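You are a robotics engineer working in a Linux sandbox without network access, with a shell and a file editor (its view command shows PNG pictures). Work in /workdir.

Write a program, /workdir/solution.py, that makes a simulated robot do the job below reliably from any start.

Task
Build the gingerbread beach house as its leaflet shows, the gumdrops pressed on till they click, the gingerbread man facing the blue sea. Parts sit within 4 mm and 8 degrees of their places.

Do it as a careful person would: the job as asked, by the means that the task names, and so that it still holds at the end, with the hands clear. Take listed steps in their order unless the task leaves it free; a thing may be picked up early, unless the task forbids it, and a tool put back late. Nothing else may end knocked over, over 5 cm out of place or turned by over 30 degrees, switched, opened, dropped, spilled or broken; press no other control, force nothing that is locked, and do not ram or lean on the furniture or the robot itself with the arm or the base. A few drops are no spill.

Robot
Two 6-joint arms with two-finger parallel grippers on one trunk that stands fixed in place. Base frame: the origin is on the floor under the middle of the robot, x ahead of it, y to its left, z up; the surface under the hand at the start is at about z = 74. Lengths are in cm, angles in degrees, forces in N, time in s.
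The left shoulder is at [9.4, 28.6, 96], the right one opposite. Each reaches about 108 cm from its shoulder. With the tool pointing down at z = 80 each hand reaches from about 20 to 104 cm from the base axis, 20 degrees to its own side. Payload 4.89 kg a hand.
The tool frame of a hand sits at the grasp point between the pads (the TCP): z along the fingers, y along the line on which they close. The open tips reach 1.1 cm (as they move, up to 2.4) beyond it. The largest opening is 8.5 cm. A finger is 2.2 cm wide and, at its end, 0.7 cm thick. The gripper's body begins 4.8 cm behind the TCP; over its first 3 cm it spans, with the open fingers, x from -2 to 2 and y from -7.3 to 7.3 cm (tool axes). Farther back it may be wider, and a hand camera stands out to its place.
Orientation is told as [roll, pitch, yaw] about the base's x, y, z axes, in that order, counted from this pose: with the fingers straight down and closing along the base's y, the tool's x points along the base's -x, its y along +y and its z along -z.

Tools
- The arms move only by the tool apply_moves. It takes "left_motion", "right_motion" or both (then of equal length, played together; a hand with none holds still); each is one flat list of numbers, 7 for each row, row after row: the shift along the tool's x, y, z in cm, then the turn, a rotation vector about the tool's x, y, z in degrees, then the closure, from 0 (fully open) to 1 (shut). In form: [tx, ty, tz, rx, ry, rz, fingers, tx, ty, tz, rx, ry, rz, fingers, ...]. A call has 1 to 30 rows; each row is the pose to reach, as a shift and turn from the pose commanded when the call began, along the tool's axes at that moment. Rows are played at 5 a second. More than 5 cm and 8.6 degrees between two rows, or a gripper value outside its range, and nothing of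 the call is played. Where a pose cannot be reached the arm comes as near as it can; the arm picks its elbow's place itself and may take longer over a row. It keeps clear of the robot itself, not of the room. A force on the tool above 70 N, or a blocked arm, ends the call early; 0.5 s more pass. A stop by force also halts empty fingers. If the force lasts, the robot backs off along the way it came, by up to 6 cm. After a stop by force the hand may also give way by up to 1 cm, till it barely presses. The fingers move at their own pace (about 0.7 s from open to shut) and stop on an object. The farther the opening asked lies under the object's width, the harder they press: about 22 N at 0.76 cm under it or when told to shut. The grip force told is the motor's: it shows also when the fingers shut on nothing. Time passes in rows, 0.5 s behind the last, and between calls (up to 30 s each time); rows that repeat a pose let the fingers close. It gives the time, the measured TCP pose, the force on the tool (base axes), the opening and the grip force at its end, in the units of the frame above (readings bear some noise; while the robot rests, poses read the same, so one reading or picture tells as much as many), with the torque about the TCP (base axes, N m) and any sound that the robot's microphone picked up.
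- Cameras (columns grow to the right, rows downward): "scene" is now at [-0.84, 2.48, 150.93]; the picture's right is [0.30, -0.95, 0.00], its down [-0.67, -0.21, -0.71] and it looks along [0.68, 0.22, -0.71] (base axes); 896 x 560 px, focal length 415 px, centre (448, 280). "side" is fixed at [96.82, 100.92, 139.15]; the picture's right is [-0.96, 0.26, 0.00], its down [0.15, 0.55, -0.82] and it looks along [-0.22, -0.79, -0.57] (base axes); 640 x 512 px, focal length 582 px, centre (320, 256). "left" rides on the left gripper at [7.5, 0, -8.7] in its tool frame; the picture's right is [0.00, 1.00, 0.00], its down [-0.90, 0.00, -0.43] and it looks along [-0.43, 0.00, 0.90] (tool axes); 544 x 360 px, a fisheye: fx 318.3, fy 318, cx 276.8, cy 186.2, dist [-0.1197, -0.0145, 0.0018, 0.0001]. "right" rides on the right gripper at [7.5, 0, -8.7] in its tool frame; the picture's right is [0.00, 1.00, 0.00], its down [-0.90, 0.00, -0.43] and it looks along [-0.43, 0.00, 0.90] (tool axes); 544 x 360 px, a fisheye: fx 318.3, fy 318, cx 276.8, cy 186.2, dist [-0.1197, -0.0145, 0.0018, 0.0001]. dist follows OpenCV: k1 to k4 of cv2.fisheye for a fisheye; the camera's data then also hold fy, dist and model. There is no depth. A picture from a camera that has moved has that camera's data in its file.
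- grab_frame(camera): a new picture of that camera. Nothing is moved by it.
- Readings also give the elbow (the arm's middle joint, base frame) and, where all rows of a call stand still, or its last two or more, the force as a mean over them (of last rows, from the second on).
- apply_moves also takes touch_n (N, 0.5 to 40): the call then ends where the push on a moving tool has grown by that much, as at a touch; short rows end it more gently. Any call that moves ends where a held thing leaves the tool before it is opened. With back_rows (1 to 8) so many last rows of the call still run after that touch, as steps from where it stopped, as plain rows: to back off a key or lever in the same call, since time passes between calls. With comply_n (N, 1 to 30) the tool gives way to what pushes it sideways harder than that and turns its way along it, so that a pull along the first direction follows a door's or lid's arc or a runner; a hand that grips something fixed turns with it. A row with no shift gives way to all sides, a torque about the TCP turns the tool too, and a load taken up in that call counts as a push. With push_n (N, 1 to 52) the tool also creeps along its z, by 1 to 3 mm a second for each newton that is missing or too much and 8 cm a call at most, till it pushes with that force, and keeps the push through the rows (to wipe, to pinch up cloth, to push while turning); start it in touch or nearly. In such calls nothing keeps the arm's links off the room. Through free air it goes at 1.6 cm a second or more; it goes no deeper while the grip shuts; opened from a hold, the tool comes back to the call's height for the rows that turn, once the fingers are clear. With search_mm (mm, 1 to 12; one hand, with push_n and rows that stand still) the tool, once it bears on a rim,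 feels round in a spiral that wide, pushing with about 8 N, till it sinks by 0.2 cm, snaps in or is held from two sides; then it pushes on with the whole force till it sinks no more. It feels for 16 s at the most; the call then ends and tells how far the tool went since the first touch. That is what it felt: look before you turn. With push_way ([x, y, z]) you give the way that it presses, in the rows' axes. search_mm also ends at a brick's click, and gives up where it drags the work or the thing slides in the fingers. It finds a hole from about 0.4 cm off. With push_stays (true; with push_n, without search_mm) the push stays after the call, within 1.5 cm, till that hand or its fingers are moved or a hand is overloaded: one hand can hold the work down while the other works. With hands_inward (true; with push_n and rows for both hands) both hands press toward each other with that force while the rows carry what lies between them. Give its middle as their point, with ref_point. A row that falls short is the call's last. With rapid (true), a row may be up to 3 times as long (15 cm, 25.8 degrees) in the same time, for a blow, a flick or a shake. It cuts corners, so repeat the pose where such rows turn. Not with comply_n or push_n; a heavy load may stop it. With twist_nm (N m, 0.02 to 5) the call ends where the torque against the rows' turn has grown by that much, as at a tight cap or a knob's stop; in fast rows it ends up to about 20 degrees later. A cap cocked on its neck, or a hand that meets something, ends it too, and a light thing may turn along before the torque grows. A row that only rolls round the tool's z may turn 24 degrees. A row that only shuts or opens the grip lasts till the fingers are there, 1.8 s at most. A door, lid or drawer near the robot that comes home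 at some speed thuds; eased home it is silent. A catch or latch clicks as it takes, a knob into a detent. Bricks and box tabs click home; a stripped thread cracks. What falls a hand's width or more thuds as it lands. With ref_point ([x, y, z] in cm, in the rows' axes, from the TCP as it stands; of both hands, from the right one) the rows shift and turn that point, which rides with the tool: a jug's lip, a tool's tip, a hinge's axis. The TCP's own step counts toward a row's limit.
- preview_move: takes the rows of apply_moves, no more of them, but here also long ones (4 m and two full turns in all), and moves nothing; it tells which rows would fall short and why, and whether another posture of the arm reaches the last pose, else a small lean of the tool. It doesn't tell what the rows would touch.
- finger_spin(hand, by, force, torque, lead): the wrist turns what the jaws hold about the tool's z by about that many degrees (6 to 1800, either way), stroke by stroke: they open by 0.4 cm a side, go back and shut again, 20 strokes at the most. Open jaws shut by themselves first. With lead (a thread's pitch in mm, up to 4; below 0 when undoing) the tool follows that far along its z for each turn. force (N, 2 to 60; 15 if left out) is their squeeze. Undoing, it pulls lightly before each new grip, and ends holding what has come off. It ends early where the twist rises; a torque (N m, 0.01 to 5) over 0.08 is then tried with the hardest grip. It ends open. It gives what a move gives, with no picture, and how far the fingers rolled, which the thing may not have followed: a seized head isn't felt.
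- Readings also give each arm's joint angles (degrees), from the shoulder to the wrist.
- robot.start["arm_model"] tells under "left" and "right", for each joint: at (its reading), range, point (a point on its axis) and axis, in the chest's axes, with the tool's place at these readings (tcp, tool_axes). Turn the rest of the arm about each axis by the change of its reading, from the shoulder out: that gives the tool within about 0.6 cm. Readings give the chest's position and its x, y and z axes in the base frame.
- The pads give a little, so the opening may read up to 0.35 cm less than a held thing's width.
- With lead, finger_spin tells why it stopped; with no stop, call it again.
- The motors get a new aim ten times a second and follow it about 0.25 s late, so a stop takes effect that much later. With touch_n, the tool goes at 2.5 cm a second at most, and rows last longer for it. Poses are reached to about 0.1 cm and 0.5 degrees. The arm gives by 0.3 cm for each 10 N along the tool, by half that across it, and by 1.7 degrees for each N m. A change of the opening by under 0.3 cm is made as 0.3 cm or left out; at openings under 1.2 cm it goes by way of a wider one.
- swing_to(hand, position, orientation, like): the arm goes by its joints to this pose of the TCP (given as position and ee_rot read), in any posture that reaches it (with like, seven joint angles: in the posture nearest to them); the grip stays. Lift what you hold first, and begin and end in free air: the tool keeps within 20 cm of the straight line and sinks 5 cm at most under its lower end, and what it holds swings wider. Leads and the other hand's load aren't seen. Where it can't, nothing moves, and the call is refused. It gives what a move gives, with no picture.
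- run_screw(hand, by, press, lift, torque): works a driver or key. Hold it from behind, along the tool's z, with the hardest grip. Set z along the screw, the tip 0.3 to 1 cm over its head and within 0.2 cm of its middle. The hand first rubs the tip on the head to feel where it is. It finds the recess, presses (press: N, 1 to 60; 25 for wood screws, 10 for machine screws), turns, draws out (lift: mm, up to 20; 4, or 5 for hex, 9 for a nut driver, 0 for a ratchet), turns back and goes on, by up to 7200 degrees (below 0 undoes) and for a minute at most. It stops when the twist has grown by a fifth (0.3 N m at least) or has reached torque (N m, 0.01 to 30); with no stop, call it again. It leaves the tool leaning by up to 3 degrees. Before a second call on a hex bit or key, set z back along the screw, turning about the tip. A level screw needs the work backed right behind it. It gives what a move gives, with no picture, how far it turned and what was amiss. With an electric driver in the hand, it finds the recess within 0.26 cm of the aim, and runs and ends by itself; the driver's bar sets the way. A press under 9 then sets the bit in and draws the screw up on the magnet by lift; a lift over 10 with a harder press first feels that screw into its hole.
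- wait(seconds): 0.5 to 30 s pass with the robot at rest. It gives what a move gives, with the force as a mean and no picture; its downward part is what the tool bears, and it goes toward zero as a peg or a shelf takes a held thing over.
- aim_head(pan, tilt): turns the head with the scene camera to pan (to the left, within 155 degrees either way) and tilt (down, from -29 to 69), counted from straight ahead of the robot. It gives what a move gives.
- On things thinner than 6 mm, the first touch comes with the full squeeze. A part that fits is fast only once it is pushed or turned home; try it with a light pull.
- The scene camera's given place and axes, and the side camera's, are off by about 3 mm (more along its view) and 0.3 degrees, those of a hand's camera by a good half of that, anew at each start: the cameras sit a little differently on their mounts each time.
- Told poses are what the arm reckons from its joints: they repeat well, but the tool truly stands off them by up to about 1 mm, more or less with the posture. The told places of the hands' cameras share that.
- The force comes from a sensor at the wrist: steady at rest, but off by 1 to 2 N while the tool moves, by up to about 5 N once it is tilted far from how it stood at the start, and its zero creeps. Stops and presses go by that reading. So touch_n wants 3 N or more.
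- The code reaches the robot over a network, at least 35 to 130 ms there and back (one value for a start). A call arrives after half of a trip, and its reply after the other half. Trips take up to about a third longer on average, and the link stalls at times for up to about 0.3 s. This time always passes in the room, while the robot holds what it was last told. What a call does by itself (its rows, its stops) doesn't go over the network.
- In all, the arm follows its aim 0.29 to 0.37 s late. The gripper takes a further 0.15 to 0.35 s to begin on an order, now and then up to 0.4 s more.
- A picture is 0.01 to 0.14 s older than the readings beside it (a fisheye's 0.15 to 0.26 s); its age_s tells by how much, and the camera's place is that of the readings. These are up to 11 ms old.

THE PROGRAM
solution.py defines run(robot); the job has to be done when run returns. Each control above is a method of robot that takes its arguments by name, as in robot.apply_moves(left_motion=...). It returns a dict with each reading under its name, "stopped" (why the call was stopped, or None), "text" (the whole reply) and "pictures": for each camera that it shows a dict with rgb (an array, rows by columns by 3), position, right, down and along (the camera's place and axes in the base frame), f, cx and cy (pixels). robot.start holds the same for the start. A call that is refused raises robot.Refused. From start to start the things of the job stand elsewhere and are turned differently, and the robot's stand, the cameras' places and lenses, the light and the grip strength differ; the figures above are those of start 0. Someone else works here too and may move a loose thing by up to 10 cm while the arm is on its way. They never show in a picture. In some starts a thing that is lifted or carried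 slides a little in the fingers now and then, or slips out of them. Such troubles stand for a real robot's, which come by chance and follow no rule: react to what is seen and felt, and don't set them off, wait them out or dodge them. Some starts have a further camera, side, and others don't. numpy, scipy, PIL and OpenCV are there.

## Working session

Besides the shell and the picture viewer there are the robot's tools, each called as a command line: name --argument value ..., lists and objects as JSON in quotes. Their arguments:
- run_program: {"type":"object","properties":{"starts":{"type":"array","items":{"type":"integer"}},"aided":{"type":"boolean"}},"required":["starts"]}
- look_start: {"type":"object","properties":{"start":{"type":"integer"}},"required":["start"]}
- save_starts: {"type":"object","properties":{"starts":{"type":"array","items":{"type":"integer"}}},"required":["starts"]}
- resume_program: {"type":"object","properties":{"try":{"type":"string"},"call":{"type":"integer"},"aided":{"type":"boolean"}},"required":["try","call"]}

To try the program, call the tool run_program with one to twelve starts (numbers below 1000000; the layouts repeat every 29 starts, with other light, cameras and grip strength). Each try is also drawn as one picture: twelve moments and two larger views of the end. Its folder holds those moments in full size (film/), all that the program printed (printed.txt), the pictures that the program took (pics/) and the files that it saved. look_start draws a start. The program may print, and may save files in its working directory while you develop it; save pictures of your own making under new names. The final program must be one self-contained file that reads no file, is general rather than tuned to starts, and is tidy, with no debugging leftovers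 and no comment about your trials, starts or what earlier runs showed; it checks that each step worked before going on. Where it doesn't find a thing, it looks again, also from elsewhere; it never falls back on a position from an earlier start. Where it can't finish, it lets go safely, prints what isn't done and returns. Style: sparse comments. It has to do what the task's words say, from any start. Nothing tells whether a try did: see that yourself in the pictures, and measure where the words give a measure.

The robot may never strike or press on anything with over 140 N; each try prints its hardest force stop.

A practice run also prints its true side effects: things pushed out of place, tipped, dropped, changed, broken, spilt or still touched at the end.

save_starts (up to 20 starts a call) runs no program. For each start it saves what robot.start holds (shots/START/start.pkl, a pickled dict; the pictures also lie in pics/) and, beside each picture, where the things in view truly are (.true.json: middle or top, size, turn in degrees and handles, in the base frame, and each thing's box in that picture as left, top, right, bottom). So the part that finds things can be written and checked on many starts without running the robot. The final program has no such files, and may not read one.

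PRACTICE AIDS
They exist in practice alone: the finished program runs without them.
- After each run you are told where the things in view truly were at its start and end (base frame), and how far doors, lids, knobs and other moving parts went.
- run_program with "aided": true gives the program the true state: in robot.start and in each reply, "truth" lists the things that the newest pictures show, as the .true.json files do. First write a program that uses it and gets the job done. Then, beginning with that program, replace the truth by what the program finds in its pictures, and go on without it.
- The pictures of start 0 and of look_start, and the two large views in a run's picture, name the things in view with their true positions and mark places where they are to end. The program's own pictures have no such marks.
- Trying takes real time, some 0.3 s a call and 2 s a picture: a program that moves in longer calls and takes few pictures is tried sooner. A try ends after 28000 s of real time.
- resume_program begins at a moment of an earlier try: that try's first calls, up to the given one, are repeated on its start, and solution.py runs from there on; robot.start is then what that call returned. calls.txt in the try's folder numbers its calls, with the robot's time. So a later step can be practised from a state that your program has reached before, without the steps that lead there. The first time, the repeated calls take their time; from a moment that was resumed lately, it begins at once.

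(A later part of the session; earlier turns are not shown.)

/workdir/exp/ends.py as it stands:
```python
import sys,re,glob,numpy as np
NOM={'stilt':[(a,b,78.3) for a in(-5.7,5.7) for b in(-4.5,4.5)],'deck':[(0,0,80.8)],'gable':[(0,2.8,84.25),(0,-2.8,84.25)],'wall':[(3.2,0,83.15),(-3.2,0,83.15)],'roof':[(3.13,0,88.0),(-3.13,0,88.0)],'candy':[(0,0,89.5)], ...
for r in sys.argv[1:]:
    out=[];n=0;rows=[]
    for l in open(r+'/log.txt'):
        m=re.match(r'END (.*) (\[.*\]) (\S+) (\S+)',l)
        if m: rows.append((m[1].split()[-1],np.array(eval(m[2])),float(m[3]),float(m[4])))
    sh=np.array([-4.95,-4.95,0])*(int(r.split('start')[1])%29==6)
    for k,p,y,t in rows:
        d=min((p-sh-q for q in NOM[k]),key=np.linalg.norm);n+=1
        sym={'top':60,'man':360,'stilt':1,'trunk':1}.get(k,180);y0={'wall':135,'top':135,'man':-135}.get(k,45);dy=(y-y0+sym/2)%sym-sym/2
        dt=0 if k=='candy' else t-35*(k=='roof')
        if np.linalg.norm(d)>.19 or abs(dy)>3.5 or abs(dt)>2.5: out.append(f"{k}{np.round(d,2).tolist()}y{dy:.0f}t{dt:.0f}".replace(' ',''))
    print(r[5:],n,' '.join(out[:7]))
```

run_program --starts '[273,274,275,276,277,278,279,280]' --aided true

```text
start 273: the program ran to its end; ended at 783 s after 367 calls; force stops 0; side effects: gb stilt on the floor; picture: runs/045_start273/film.png
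truly, at the start (base frame, cm): candy stilt middle [59.9, 22.8, 77.9], turned -135.0 degrees; candy stilt middle [56.5, 19.4, 77.9], turned -135.0 degrees; candy stilt middle [53.1, 16.1, 77.9], turned -135.0 degrees; candy stilt middle [49.7, 12.7, 77.9], turned -135.0 degrees; gingerbread deck middle [110.1, 36.6, 76.0], turned 44.0 degrees; gingerbread gable middle [100.5, 44.5, 79.8], turned -135.0 degrees; gingerbread wall middle [94.0, 51.0, 77.6], turned -135.0 degrees; gingerbread roof middle [76.0, 45.3, 75.8], turned -45.0 degrees; gingerbread gable middle [97.2, 47.7, 79.8], turned -135.0 degrees; gingerbread wall middle [90.7, 54.2, 77.6], turned -135.0 degrees; gingerbread roof middle [75.4, 33.8, 75.8], turned -135.0 degrees; ridge candy middle [87.1, 45.5, 76.2], turned -135.0 degrees; palm trunk middle [61.3, 3.0, 81.6], turned -135.0 degrees; palm top middle [71.1, 3.7, 75.6], turned -70.0 degrees; cookie surfboard middle [62.6, 15.9, 78.6], turned -135.0 degrees; gingerbread man middle [56.4, 9.8, 78.3], turned -135.0 degrees
truly, at the end (base frame, cm): candy stilt middle [89.7, 15.2, 78.3], turned -135.0 degrees; candy stilt middle [91.4, 29.6, 78.3], turned -120.0 degrees; candy stilt middle [97.8, 23.2, 78.3], turned -120.0 degrees; candy stilt middle [55.8, 26.5, 0.7], turned -91.0 degrees; gingerbread deck middle [110.1, 36.6, 76.0], turned 44.0 degrees; gingerbread gable middle [100.5, 44.5, 79.8], turned -135.0 degrees; gingerbread wall middle [94.0, 51.0, 77.6], turned -135.0 degrees; gingerbread roof middle [76.0, 45.3, 75.7], turned -45.0 degrees; gingerbread gable middle [97.2, 47.7, 79.8], turned -135.0 degrees; gingerbread wall middle [90.7, 54.2, 77.6], turned -135.0 degrees; gingerbread roof middle [75.4, 33.8, 75.8], turned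 -135.0 degrees; ridge candy middle [87.1, 45.5, 76.2], turned -135.0 degrees; palm trunk middle [61.3, 3.0, 81.6], turned -135.0 degrees; palm top middle [71.1, 3.7, 75.6], turned -70.0 degrees; cookie surfboard middle [62.6, 15.9, 78.6], turned -135.0 degrees; gingerbread man middle [56.4, 9.8, 78.3], turned -135.0 degrees
Trying again: the stilt left the fingers.
HARNESS SKIPS: the stilt cannot be gripped where it lies
Stopped: the stilt cannot be gripped where it lies.
Not done: stilt, deck, green gumdrop, red gumdrop, green gumdrop, red gumdrop, gable, gable, wall, wall, roof, roof, ridge, palm trunk, palm top, gingerbread man, surfboard.

start 274: the program ran to its end; ended at 1574 s after 827 calls; force stops 0; side effects: none; picture: runs/045_start274/film.png
truly, at the start (base frame, cm): candy stilt middle [59.9, 22.8, 77.9], turned -135.0 degrees; candy stilt middle [56.5, 19.4, 77.9], turned -135.0 degrees; candy stilt middle [53.1, 16.1, 77.9], turned -135.0 degrees; candy stilt middle [49.7, 12.7, 77.9], turned -135.0 degrees; gingerbread deck middle [107.7, 31.9, 76.0], turned -125.0 degrees; gingerbread gable middle [100.5, 44.5, 79.8], turned -135.0 degrees; gingerbread wall middle [94.0, 51.0, 77.6], turned -135.0 degrees; gingerbread roof middle [79.1, 42.6, 75.8], turned -132.0 degrees; gingerbread gable middle [97.2, 47.7, 79.8], turned -135.0 degrees; gingerbread wall middle [90.7, 54.2, 77.6], turned -135.0 degrees; gingerbread roof middle [75.4, 33.8, 75.8], turned -135.0 degrees; ridge candy middle [87.1, 45.5, 76.2], turned -135.0 degrees; palm trunk middle [61.3, 3.0, 81.6], turned -135.0 degrees; palm top middle [73.0, 2.6, 75.6], turned -89.0 degrees; cookie surfboard middle [62.6, 15.9, 78.6], turned -135.0 degrees;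 gingerbread man middle [56.4, 9.8, 78.3], turned -135.0 degrees
truly, at the end (base frame, cm): candy stilt middle [83.3, 21.5, 78.3], turned -120.0 degrees; candy stilt middle [91.4, 29.5, 78.3], turned -136.0 degrees; candy stilt middle [89.7, 15.1, 78.3], turned -135.0 degrees; candy stilt middle [97.8, 23.2, 78.3], turned -122.0 degrees; gingerbread deck middle [90.5, 22.3, 80.8], turned -135.0 degrees; gingerbread gable middle [88.5, 24.3, 84.2], turned -134.0 degrees; gingerbread wall middle [88.3, 20.1, 83.1], turned 135.0 degrees; gingerbread roof middle [88.3, 20.2, 88.0], turned -135.0 degrees; gingerbread gable middle [92.5, 20.3, 84.2], turned -134.0 degrees; gingerbread wall middle [92.8, 24.6, 83.1], turned 135.0 degrees; gingerbread roof middle [92.6, 24.6, 88.0], turned -135.0 degrees; ridge candy middle [90.5, 22.4, 89.5], turned -135.0 degrees; palm trunk middle [83.5, 11.6, 82.0], turned -112.0 degrees; palm top middle [83.5, 11.6, 88.2], turned -105.0 degrees; cookie surfboard middle [78.9, 20.4, 79.0], turned -135.0 degrees; gingerbread man middle [77.9, 16.0, 78.6], turned -135.0 degrees
Trying again: the red gumdrop left the fingers.
Trying again: the wall left the fingers.
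Trying again: the roof left the fingers.
Trying again: the palm trunk left the fingers.
The beach house is built.

start 275: the program ran to its end; ended at 3057 s after 1685 calls; force stops 0; side effects: none; picture: runs/045_start275/film.png
truly, at the start (base frame, cm): candy stilt middle [59.9, 22.8, 77.9], turned -135.0 degrees; candy stilt middle [56.5, 19.4, 77.9], turned -135.0 degrees; candy stilt middle [53.1, 16.1, 77.9], turned -135.0 degrees; candy stilt middle [49.7, 12.7, 77.9], turned -135.0 degrees; gingerbread deck middle [106.2, 33.9, 76.0], turned -138.0 degrees; gingerbread gable middle [100.5, 44.5, 79.8], turned -135.0 degrees; gingerbread wall middle [94.0, 51.0, 77.6], turned -135.0 degrees; gingerbread roof middle [81.9, 40.3, 75.8], turned -135.0 degrees; gingerbread gable middle [97.2, 47.7, 79.8], turned -135.0 degrees; gingerbread wall middle [90.7, 54.2, 77.6], turned -135.0 degrees; gingerbread roof middle [73.3, 36.8, 75.8], turned 38.0 degrees; ridge candy middle [87.1, 45.5, 76.2], turned -135.0 degrees; palm trunk middle [61.3, 3.0, 81.6], turned -135.0 degrees; palm top middle [69.8, 3.6, 75.6], turned 24.0 degrees; cookie surfboard middle [62.6, 15.9, 78.6], turned -135.0 degrees; gingerbread man middle [56.4, 9.8, 78.3], turned -135.0 degrees
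truly, at the end (base frame, cm): candy stilt middle [83.3, 21.5, 78.3], turned -120.0 degrees; candy stilt middle [91.4, 29.6, 78.3], turned -134.0 degrees; candy stilt middle [89.7, 15.1, 78.3], turned -144.0 degrees; candy stilt middle [97.8, 23.2, 78.3], turned -121.0 degrees; gingerbread deck middle [90.6, 22.4, 80.8], turned -135.0 degrees; gingerbread gable middle [92.5, 20.3, 84.2], turned -135.0 degrees; gingerbread wall middle [94.0, 51.0, 77.6], turned -135.0 degrees; gingerbread roof middle [81.9, 40.3, 75.8], turned -135.0 degrees; gingerbread gable middle [108.3, 37.1, 75.2], turned -107.0 degrees; gingerbread wall middle [90.7, 54.2, 77.6], turned -135.0 degrees; gingerbread roof middle [73.3, 36.8, 75.8], turned 37.0 degrees; ridge candy middle [87.1, 45.5, 76.2], turned -135.0 degrees; palm trunk middle [61.3, 3.0, 81.6], turned -135.0 degrees; palm top middle [69.8, 3.6, 75.6], turned 24.0 degrees; cookie surfboard middle [62.6, 15.9, 78.6], turned -135.0 degrees; gingerbread man middle [56.4, 9.8, 78.3], turned -135.0 degrees
Trying again: the stilt left the fingers.
Trying again: the green gumdrop is not where it was.
Trying again: the gable left the fingers.
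Trying again: the fingers missed the gable.
Trying again: the gable left the fingers.
Trying again: the fingers did not get round the gable.
Trying again: the fingers missed the gable.
Trying again: the fingers missed the gable.
Trying again: the fingers missed the gable.
Trying again: the fingers missed the gable.
Trying again: the gable is not where it was.
Trying again: the gable left the fingers.
Trying again: the fingers missed the gable.
Trying again: the fingers missed the gable.
Trying again: the fingers missed the gable.
HARNESS SKIPS: the gable cannot be gripped where it lies
TIME UP
Not done: palm trunk, palm top, gingerbread man, surfboard.

start 276: the program ran to its end; ended at 1645 s after 913 calls; force stops 0; side effects: none; picture: runs/045_start276/film.png
truly, at the start (base frame, cm): candy stilt middle [59.9, 22.8, 77.9], turned -135.0 degrees; candy stilt middle [56.5, 19.4, 77.9], turned -135.0 degrees; candy stilt middle [53.1, 16.1, 77.9], turned -135.0 degrees; candy stilt middle [49.7, 12.7, 77.9], turned -135.0 degrees; gingerbread deck middle [106.3, 36.5, 76.0], turned -135.0 degrees; gingerbread gable middle [100.5, 44.5, 79.8], turned -135.0 degrees; gingerbread wall middle [94.0, 51.0, 77.6], turned -135.0 degrees; gingerbread roof middle [79.7, 42.8, 75.8], turned -61.0 degrees; gingerbread gable middle [97.2, 47.7, 79.8], turned -135.0 degrees; gingerbread wall middle [90.7, 54.2, 77.6], turned -135.0 degrees; gingerbread roof middle [67.6, 33.7, 75.8], turned 132.0 degrees; ridge candy middle [87.1, 45.5, 76.2], turned -135.0 degrees; palm trunk middle [61.3, 3.0, 81.6], turned -135.0 degrees; palm top middle [69.2, -0.1, 75.6], turned 104.0 degrees; cookie surfboard middle [62.6, 15.9, 78.6], turned -135.0 degrees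; gingerbread man middle [56.4, 9.8, 78.3], turned -135.0 degrees
truly, at the end (base frame, cm): candy stilt middle [83.3, 21.5, 78.3], turned -121.0 degrees; candy stilt middle [91.4, 29.6, 78.3], turned -135.0 degrees; candy stilt middle [89.7, 15.1, 78.3], turned -135.0 degrees; candy stilt middle [97.7, 23.2, 78.3], turned -119.0 degrees; gingerbread deck middle [90.5, 22.3, 80.8], turned -135.0 degrees; gingerbread gable middle [88.5, 24.3, 84.2], turned -134.0 degrees; gingerbread wall middle [88.3, 20.1, 83.1], turned 135.0 degrees; gingerbread roof middle [92.7, 24.6, 88.0], turned -135.0 degrees; gingerbread gable middle [92.5, 20.4, 84.2], turned -135.0 degrees; gingerbread wall middle [92.8, 24.7, 83.1], turned 135.0 degrees; gingerbread roof middle [88.3, 20.1, 88.0], turned -135.0 degrees; ridge candy middle [90.5, 22.4, 89.5], turned -135.0 degrees; palm trunk middle [83.4, 11.6, 82.0], turned -48.0 degrees; palm top middle [83.4, 11.6, 88.2], turned 137.0 degrees; cookie surfboard middle [78.9, 20.4, 79.0], turned -135.0 degrees; gingerbread man middle [77.9, 15.9, 78.6], turned -135.0 degrees
Trying again: the green gumdrop left the fingers.
Trying again: the wall left the fingers.
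Trying again: the palm trunk left the fingers.
Trying again: the palm top left the fingers.
The beach house is built.

start 277: the program ran to its end; ended at 1964 s after 1099 calls; force stops 0; side effects: none; picture: runs/045_start277/film.png
truly, at the start (base frame, cm): candy stilt middle [59.9, 22.8, 77.9], turned -135.0 degrees; candy stilt middle [56.5, 19.4, 77.9], turned -135.0 degrees; candy stilt middle [53.1, 16.1, 77.9], turned -135.0 degrees; candy stilt middle [49.7, 12.7, 77.9], turned -135.0 degrees; gingerbread deck middle [106.2, 35.1, 76.0], turned -172.0 degrees; gingerbread gable middle [100.5, 44.5, 79.8], turned -135.0 degrees; gingerbread wall middle [94.0, 51.0, 77.6], turned -135.0 degrees; gingerbread roof middle [81.9, 40.3, 75.8], turned -135.0 degrees; gingerbread gable middle [97.2, 47.7, 79.8], turned -135.0 degrees; gingerbread wall middle [90.7, 54.2, 77.6], turned -135.0 degrees; gingerbread roof middle [75.4, 33.8, 75.8], turned -135.0 degrees; ridge candy middle [87.1, 45.5, 76.2], turned -135.0 degrees; palm trunk middle [61.3, 3.0, 81.6], turned -135.0 degrees; palm top middle [78.3, 3.2, 75.6], turned -160.0 degrees; cookie surfboard middle [62.6, 15.9, 78.6], turned -135.0 degrees; gingerbread man middle [56.4, 9.8, 78.3], turned -135.0 degrees
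truly, at the end (base frame, cm): candy stilt middle [83.3, 21.5, 78.3], turned -122.0 degrees; candy stilt middle [91.4, 29.6, 78.3], turned -135.0 degrees; candy stilt middle [89.7, 15.1, 78.3], turned -144.0 degrees; candy stilt middle [97.8, 23.2, 78.3], turned -122.0 degrees; gingerbread deck middle [90.5, 22.3, 80.8], turned -135.0 degrees; gingerbread gable middle [88.5, 24.3, 84.2], turned -135.0 degrees; gingerbread wall middle [88.3, 20.0, 83.1], turned 135.0 degrees; gingerbread roof middle [88.4, 20.1, 88.0], turned -135.0 degrees; gingerbread gable middle [92.6, 20.4, 84.2], turned -135.0 degrees; gingerbread wall middle [92.8, 24.7, 83.1], turned 136.0 degrees; gingerbread roof middle [92.7, 24.6, 88.0], turned -134.0 degrees; ridge candy middle [90.6, 22.3, 89.5], turned -134.0 degrees; palm trunk middle [83.5, 11.6, 82.0], turned -121.0 degrees; palm top middle [83.5, 11.7, 88.2], turned -167.0 degrees; cookie surfboard middle [78.9, 20.4, 79.0], turned 45.0 degrees; gingerbread man middle [77.9, 16.0, 78.6], turned -135.0 degrees
Trying again: the stilt left the fingers.
Trying again: the stilt left the fingers.
Trying again: the red gumdrop left the fingers.
Trying again: the red gumdrop left the fingers.
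Trying again: the gable left the fingers.
Trying again: the roof left the fingers.
Trying again: the surfboard left the fingers.
The beach house is built.

start 278: the program ran to its end; ended at 1304 s after 719 calls; force stops 0; side effects: none; picture: runs/045_start278/film.png
truly, at the start (base frame, cm): candy stilt middle [59.9, 22.8, 77.9], turned -135.0 degrees; candy stilt middle [56.5, 19.4, 77.9], turned -135.0 degrees; candy stilt middle [53.1, 16.1, 77.9], turned -135.0 degrees; candy stilt middle [49.7, 12.7, 77.9], turned -135.0 degrees; gingerbread deck middle [106.3, 36.5, 76.0], turned -135.0 degrees; gingerbread gable middle [100.5, 44.5, 79.8], turned -135.0 degrees; gingerbread wall middle [94.0, 51.0, 77.6], turned -135.0 degrees; gingerbread roof middle [81.9, 40.3, 75.8], turned -135.0 degrees; gingerbread gable middle [97.2, 47.7, 79.8], turned -135.0 degrees; gingerbread wall middle [90.7, 54.2, 77.6], turned -135.0 degrees; gingerbread roof middle [72.9, 34.6, 75.8], turned 31.0 degrees; ridge candy middle [87.1, 45.5, 76.2], turned -135.0 degrees; palm trunk middle [61.3, 3.0, 81.6], turned -135.0 degrees; palm top middle [70.8, 8.4, 75.6], turned 171.0 degrees; cookie surfboard middle [62.6, 15.9, 78.6], turned -135.0 degrees; gingerbread man middle [56.4, 9.8, 78.3], turned -135.0 degrees
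truly, at the end (base frame, cm): candy stilt middle [83.3, 21.5, 78.3], turned -121.0 degrees; candy stilt middle [91.3, 29.5, 78.3], turned -135.0 degrees; candy stilt middle [89.7, 15.1, 78.3], turned -135.0 degrees; candy stilt middle [97.7, 23.2, 78.3], turned -121.0 degrees; gingerbread deck middle [90.5, 22.3, 80.8], turned -135.0 degrees; gingerbread gable middle [88.5, 24.3, 84.2], turned -135.0 degrees; gingerbread wall middle [88.2, 19.9, 83.1], turned 135.0 degrees; gingerbread roof middle [88.2, 20.2, 88.0], turned -135.0 degrees; gingerbread gable middle [92.5, 20.3, 84.2], turned -135.0 degrees; gingerbread wall middle [92.8, 24.5, 83.1], turned 135.0 degrees; gingerbread roof middle [92.7, 24.5, 88.0], turned 45.0 degrees; ridge candy middle [90.5, 22.3, 89.5], turned -135.0 degrees; palm trunk middle [83.4, 11.6, 82.0], turned -111.0 degrees; palm top middle [83.4, 11.6, 88.2], turned -165.0 degrees; cookie surfboard middle [78.9, 20.3, 79.0], turned -135.0 degrees; gingerbread man middle [77.9, 15.9, 78.6], turned -135.0 degrees
Trying again: the green gumdrop left the fingers.
Trying again: the wall left the fingers.
Trying again: the ridge left the fingers.
Trying again: the palm trunk left the fingers.
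The beach house is built.

start 279: the program ran to its end; ended at 1489 s after 818 calls; force stops 0; side effects: none; picture: runs/045_start279/film.png
truly, at the start (base frame, cm): candy stilt middle [59.9, 22.8, 77.9], turned -135.0 degrees; candy stilt middle [56.5, 19.4, 77.9], turned -135.0 degrees; candy stilt middle [53.1, 16.1, 77.9], turned -135.0 degrees; candy stilt middle [49.7, 12.7, 77.9], turned -135.0 degrees; gingerbread deck middle [106.3, 36.5, 76.0], turned -135.0 degrees; gingerbread gable middle [100.5, 44.5, 79.8], turned -135.0 degrees; gingerbread wall middle [94.0, 51.0, 77.6], turned -135.0 degrees; gingerbread roof middle [78.7, 44.6, 75.8], turned -120.0 degrees; gingerbread gable middle [97.2, 47.7, 79.8], turned -135.0 degrees; gingerbread wall middle [90.7, 54.2, 77.6], turned -135.0 degrees; gingerbread roof middle [70.5, 37.1, 75.8], turned -49.0 degrees; ridge candy middle [87.1, 45.5, 76.2], turned -135.0 degrees; palm trunk middle [61.3, 3.0, 81.6], turned -135.0 degrees; palm top middle [66.8, 6.2, 75.6], turned -70.0 degrees; cookie surfboard middle [62.6, 15.9, 78.6], turned -135.0 degrees; gingerbread man middle [56.4, 9.8, 78.3], turned -135.0 degrees
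truly, at the end (base frame, cm): candy stilt middle [83.3, 21.5, 78.3], turned -120.0 degrees; candy stilt middle [91.4, 29.6, 78.3], turned -136.0 degrees; candy stilt middle [89.7, 15.1, 78.3], turned -135.0 degrees; candy stilt middle [97.8, 23.2, 78.3], turned -122.0 degrees; gingerbread deck middle [90.6, 22.3, 80.8], turned -134.0 degrees; gingerbread gable middle [88.5, 24.2, 84.2], turned -134.0 degrees; gingerbread wall middle [88.4, 19.9, 83.1], turned 135.0 degrees; gingerbread roof middle [92.6, 24.6, 88.0], turned -135.0 degrees; gingerbread gable middle [92.5, 20.3, 84.2], turned -134.0 degrees; gingerbread wall middle [92.8, 24.6, 83.1], turned 136.0 degrees; gingerbread roof middle [88.2, 20.2, 88.0], turned 45.0 degrees; ridge candy middle [90.4, 22.4, 89.5], turned -135.0 degrees; palm trunk middle [83.4, 11.6, 82.0], turned -121.0 degrees; palm top middle [83.4, 11.6, 88.2], turned -45.0 degrees; cookie surfboard middle [78.9, 20.4, 79.0], turned -135.0 degrees; gingerbread man middle [77.9, 16.0, 78.6], turned -135.0 degrees
Trying again: the red gumdrop left the fingers.
Trying again: the gable left the fingers.
Trying again: the roof left the fingers.
Trying again: the surfboard left the fingers.
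The beach house is built.

start 280: the program ran to its end; ended at 1544 s after 830 calls; force stops 0; side effects: none; picture: runs/045_start280/film.png
truly, at the start (base frame, cm): candy stilt middle [59.9, 22.8, 77.9], turned -135.0 degrees; candy stilt middle [56.5, 19.4, 77.9], turned -135.0 degrees; candy stilt middle [53.1, 16.1, 77.9], turned -135.0 degrees; candy stilt middle [49.7, 12.7, 77.9], turned -135.0 degrees; gingerbread deck middle [108.8, 38.3, 76.0], turned -56.0 degrees; gingerbread gable middle [100.5, 44.5, 79.8], turned -135.0 degrees; gingerbread wall middle [94.0, 51.0, 77.6], turned -135.0 degrees; gingerbread roof middle [82.0, 41.5, 75.8], turned -37.0 degrees; gingerbread gable middle [97.2, 47.7, 79.8], turned -135.0 degrees; gingerbread wall middle [90.7, 54.2, 77.6], turned -135.0 degrees; gingerbread roof middle [75.4, 33.8, 75.8], turned -135.0 degrees; ridge candy middle [87.1, 45.5, 76.2], turned -135.0 degrees; palm trunk middle [61.3, 3.0, 81.6], turned -135.0 degrees; palm top middle [65.5, 27.6, 75.6], turned 95.0 degrees; cookie surfboard middle [62.6, 15.9, 78.6], turned -135.0 degrees; gingerbread man middle [56.4, 9.8, 78.3], turned -135.0 degrees
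truly, at the end (base frame, cm): candy stilt middle [83.3, 21.5, 78.3], turned -124.0 degrees; candy stilt middle [91.4, 29.6, 78.3], turned -136.0 degrees; candy stilt middle [89.7, 15.2, 78.3], turned -135.0 degrees; candy stilt middle [97.8, 23.2, 78.3], turned -121.0 degrees; gingerbread deck middle [90.5, 22.3, 80.8], turned -135.0 degrees; gingerbread gable middle [88.6, 24.4, 84.2], turned -135.0 degrees; gingerbread wall middle [88.3, 20.2, 83.1], turned 135.0 degrees; gingerbread roof middle [88.3, 20.2, 88.0], turned 45.0 degrees; gingerbread gable middle [92.5, 20.4, 84.2], turned -135.0 degrees; gingerbread wall middle [92.9, 24.7, 83.1], turned 135.0 degrees; gingerbread roof middle [92.7, 24.6, 88.0], turned -135.0 degrees; ridge candy middle [90.5, 22.4, 89.5], turned -135.0 degrees; palm trunk middle [83.5, 11.6, 82.0], turned -120.0 degrees; palm top middle [83.4, 11.6, 88.2], turned 75.0 degrees; cookie surfboard middle [78.9, 20.4, 79.0], turned -135.0 degrees; gingerbread man middle [77.9, 16.1, 78.6], turned -135.0 degrees
Trying again: the deck left the fingers.
Trying again: the red gumdrop left the fingers.
Trying again: the wall left the fingers.
Trying again: the gingerbread man left the fingers.
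The beach house is built.
```

```bash
cd /workdir; python3 exp/ends.py runs/045* | cut -c1-150; grep -B9 -A8 DROPPED runs/045_start273/log.txt | grep -v pic | cut -c1-170; grep -E "^STEP|^refound|SETBACK|TROUBLE" runs/045_start273/log.txt | cut -c1-160; echo; grep -E "^STEP|SETBACK|DROPPED|^refound|truth gingerbread gable .* (8|9|1[0-9])[0-9]$|TROUBLE" runs/045_start275/log.txt | sed -n '/DROPPED gable/,$p' | cut -c1-150
```

```text
045_start273 16 stilt[15.9,-22.99,-77.6]y0t90 deck[-23.94,3.76,-4.8]y-1t0 gable[-22.73,-5.81,-4.45]y0t0 wall[-19.53,-17.81,-5.55]y-90t0 roof[-2.85,-26
045_start274 16 
045_start275 16 wall[-19.53,-17.81,-5.55]y-90t0 roof[-3.48,-18.8,-12.2]y0t-35 gable[-23.02,-0.66,-9.05]y28t90 wall[-19.46,-22.4,-5.55]y-90t0 roof[-1.1
045_start276 16 
045_start277 16 
045_start278 16 
045_start279 16 wall[0.02,0.23,-0.05]y0t0
045_start280 16 
  #60 t113/373 5  [30.95,-14.25,86.14] F [0.0,-0.3,-0.1] w 3.52 0.0   
relook 0.92 0.93 0.84 [-0.01,-0.02,0.03] [0.0,0.0,-0.01]
  #62 t115/375 3  [30.72,-13.88,84.0] F [-0.1,0.0,0.6] w 2.64 0.0   
  #63 t118/378 10 t5 [30.21,-12.9,79.84] F [0.3,-0.1,0.8] w 2.64 0.1   
at grasp [-0.03,0.03,0.01]
  #64 t120/383 3  [30.2,-12.89,79.86] F [0.2,0.2,0.7] w 1.4 22.5   
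lift [-0.83,0.22,3.39] 0.3
  #65 t122/390 10  [30.69,-13.66,85.26] F [0.1,0.0,0.3] w 1.89 0.2   held [-1.57,4.17,8.0] y-120 t0
DROPPED stilt lift 6 10 [30.69,-13.66,85.26]
  #66 t124/393 0 s1.5 [30.68,-13.67,85.25] F [0.2,0.0,0.1] w 1.89 0.1  HEARD thud, thud held [-1.57,4.16,7.99] y-120 t0
  truth candy stilt [15.77,-12.66,77.9] -135.0 0
  truth candy stilt [20.58,-12.66,77.9] -135.0 0
  truth candy stilt [25.31,-12.73,77.9] -135.0 0
  truth candy stilt [16.05,-18.17,0.7] -91.0 90
SETBACK the stilt left the fingers
  #68 t126/395 3  [30.68,-13.67,85.25] F [0.1,0.0,0.1] w 3.08 0.0   held [-1.57,4.16,7.99] y-120 t0
STEP stilt 0.48 [30.04,-12.68,74.88] [-14.99,-14.0,0.0] [0.0,-14.11,0.06] 0.0
SETBACK the stilt left the fingers
STEP stilt 0.46 [25.24,-12.68,74.9] [-15.29,-14.0,0.0] [0.0,-14.11,0.06] 0.0
STEP stilt 0.05 [20.44,-12.68,74.91] [0.07,0.0,0.0] [0.02,-0.11,0.06] 0.0
STEP stilt 0.07 [15.66,-12.68,74.9] [-14.99,0.0,0.0] [-14.98,-0.09,0.08] 0.0
refound stilt 0.43 [-7.76,25.12,74.87] -33.58 89.26
TROUBLE the stilt cannot be gripped where it lies
TROUBLE the stilt cannot be gripped where it lies

DROPPED gable  1 14 [-17.63,2.88,94.27]
SETBACK the gable left the fingers
refound gable 0.82 [-26.48,-0.22,79.8] 45.58 39.73
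refound gable 0.82 [-28.38,2.11,79.77] -134.8 19.8
STEP rearrange gable [-26.48,-0.22,79.8] [4.33,-12.23,75.63] [50.0,0.0,0.0] [-10.42,-1.88,25.07] 14.21 1.13 60
SETBACK the fingers missed the gable
refound gable 0.74 [-26.53,0.49,79.22] 40.0 28.4
STEP rearrange gable [-28.38,2.11,79.77] [10.67,-11.41,75.74] [-40.0,-26.0,0.0] [-10.43,9.0,2.76] 7.97 5.28 760
SETBACK the gable left the fingers
refound gable 0.81 [-28.5,2.2,79.8] -134.78 20.76
STEP gable 13.1 [-28.45,0.83,76.2] [-162.1,50.2,-33.6] [-135.01,56.0,0.0] 0.0
SETBACK the fingers did not get round the gable
refound gable 0.39 [-28.47,2.22,79.78] -134.87 21.28
STEP gable 19.55 [-28.44,0.82,76.2] [-162.89,50.18,-34.51] [-135.01,56.0,0.0] 0.0
SETBACK the fingers missed the gable
refound gable 0.2 [-28.46,2.15,79.81] -135.04 20.22
STEP rearrange gable [-26.53,0.49,79.22] [11.16,-10.8,75.28] [-50.0,-14.0,0.0] [39.95,47.6,-0.13] 4.73 5.3 400
SETBACK the fingers missed the gable
refound gable 0.37 [-26.73,0.68,79.13] 41.29 30.57
STEP rearrange gable [-28.46,2.15,79.81] [8.89,-10.29,75.28] [-50.0,-26.0,0.0] [68.82,43.53,-6.37] 7.47 5.28 800
SETBACK the fingers missed the gable
refound gable 0.1 [-28.48,2.54,79.77] -134.9 25.38
STEP gable 12.77 [-28.47,0.89,76.29] [-167.24,48.38,-40.18] [-135.01,56.0,0.0] 0.0
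SETBACK the fingers missed the gable
refound gable 0.05 [-28.46,2.6,79.75] -134.96 26.09
STEP gable 18.69 [-28.45,0.9,76.29] [-167.94,47.96,-41.04] [-135.01,56.0,0.0] 0.0
STEP gable 12.12 [-26.88,-1.28,75.81] [19.51,-32.41,37.04] [44.99,-38.0,0.0] 0.0
SETBACK the gable is not where it was
refound gable 0.77 [-26.96,2.81,76.13] 45.01 100.75
  truth gingerbread gable [-26.87,2.83,76.1] -135.0 101
STEP rearrange gable [-26.96,2.81,76.13] [-26.11,7.44,76.08] [-30.0,-14.0,0.0] [0.45,-19.16,-1.59] 6.01 6.3 700
STEP rearrange gable [-28.03,10.76,75.72] [7.33,-14.3,75.68] [0.0,-14.0,0.0] [-29.79,-16.58,-0.78] 6.06 6.29 600
SETBACK the gable left the fingers
refound gable 0.77 [-28.68,10.93,75.23] 70.38 90.04
  truth gingerbread gable [-28.57,10.89,75.2] -110.0 90
STEP rearrange gable [-28.68,10.93,75.23] [8.98,-13.93,75.28] [-40.0,-26.0,0.0] [-40.0,-26.04,0.01] 8.58 6.52 340
SETBACK the fingers missed the gable
refound gable 0.74 [-28.4,11.18,75.25] -107.22 90.0
  truth gingerbread gable [-28.28,11.17,75.2] -107.0 90
STEP rearrange gable [-28.4,11.18,75.25] [10.58,-12.5,75.28] [-30.0,-26.0,0.0] [-0.01,-25.99,0.02] 8.44 6.3 280
SETBACK the fingers missed the gable
refound gable 0.73 [-28.14,11.53,75.22] -104.18 90.03
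  truth gingerbread gable [-28.07,11.53,75.2] -104.0 90
STEP rearrange gable [-28.14,11.53,75.22] [9.3,-13.76,75.28] [0.0,-14.0,0.0] [0.03,-14.0,-0.11] 7.47 6.28 290
SETBACK the fingers missed the gable
refound gable 0.76 [-28.66,11.37,75.24] -106.75 89.99
  truth gingerbread gable [-28.57,11.46,75.2] -107.0 90
TROUBLE the gable cannot be gripped where it lies
TROUBLE time up
```

```bash
cd /workdir && python3 final.py && wc -l solution.py && awk 'length>120' solution.py | head; ls; ls runs | tail -5
```

```text
unused def run
undefined set()
2019 lines; longest 121 over 125: 0
2017 solution.py
            pairs = sorted(zip(self.first_scan, scan), key=lambda pair: np.linalg.norm(pair[0].eye - centre[:3, 3]))[:10]
            easy = lambda place: (1 for grasp in grasps(kind, place) if site.cost(place @ grasp.pose, grasp.opening) < 5)
__pycache__
a.txt
b.txt
before_wrap.py
build.py
c004.npy
common.py
exp
final.py
final_v1.py
lib0.py
log.txt
o.png
o1.png
pics
runs
runs_sv.txt
shots
sol.py
sol_old.py
solution.py
src
src_v1
src_v10
src_v2
src_v3
src_v4
src_v5
src_v6
src_v7
src_v8
src_v9
start0
v
045_start276
045_start277
045_start278
045_start279
045_start280
```

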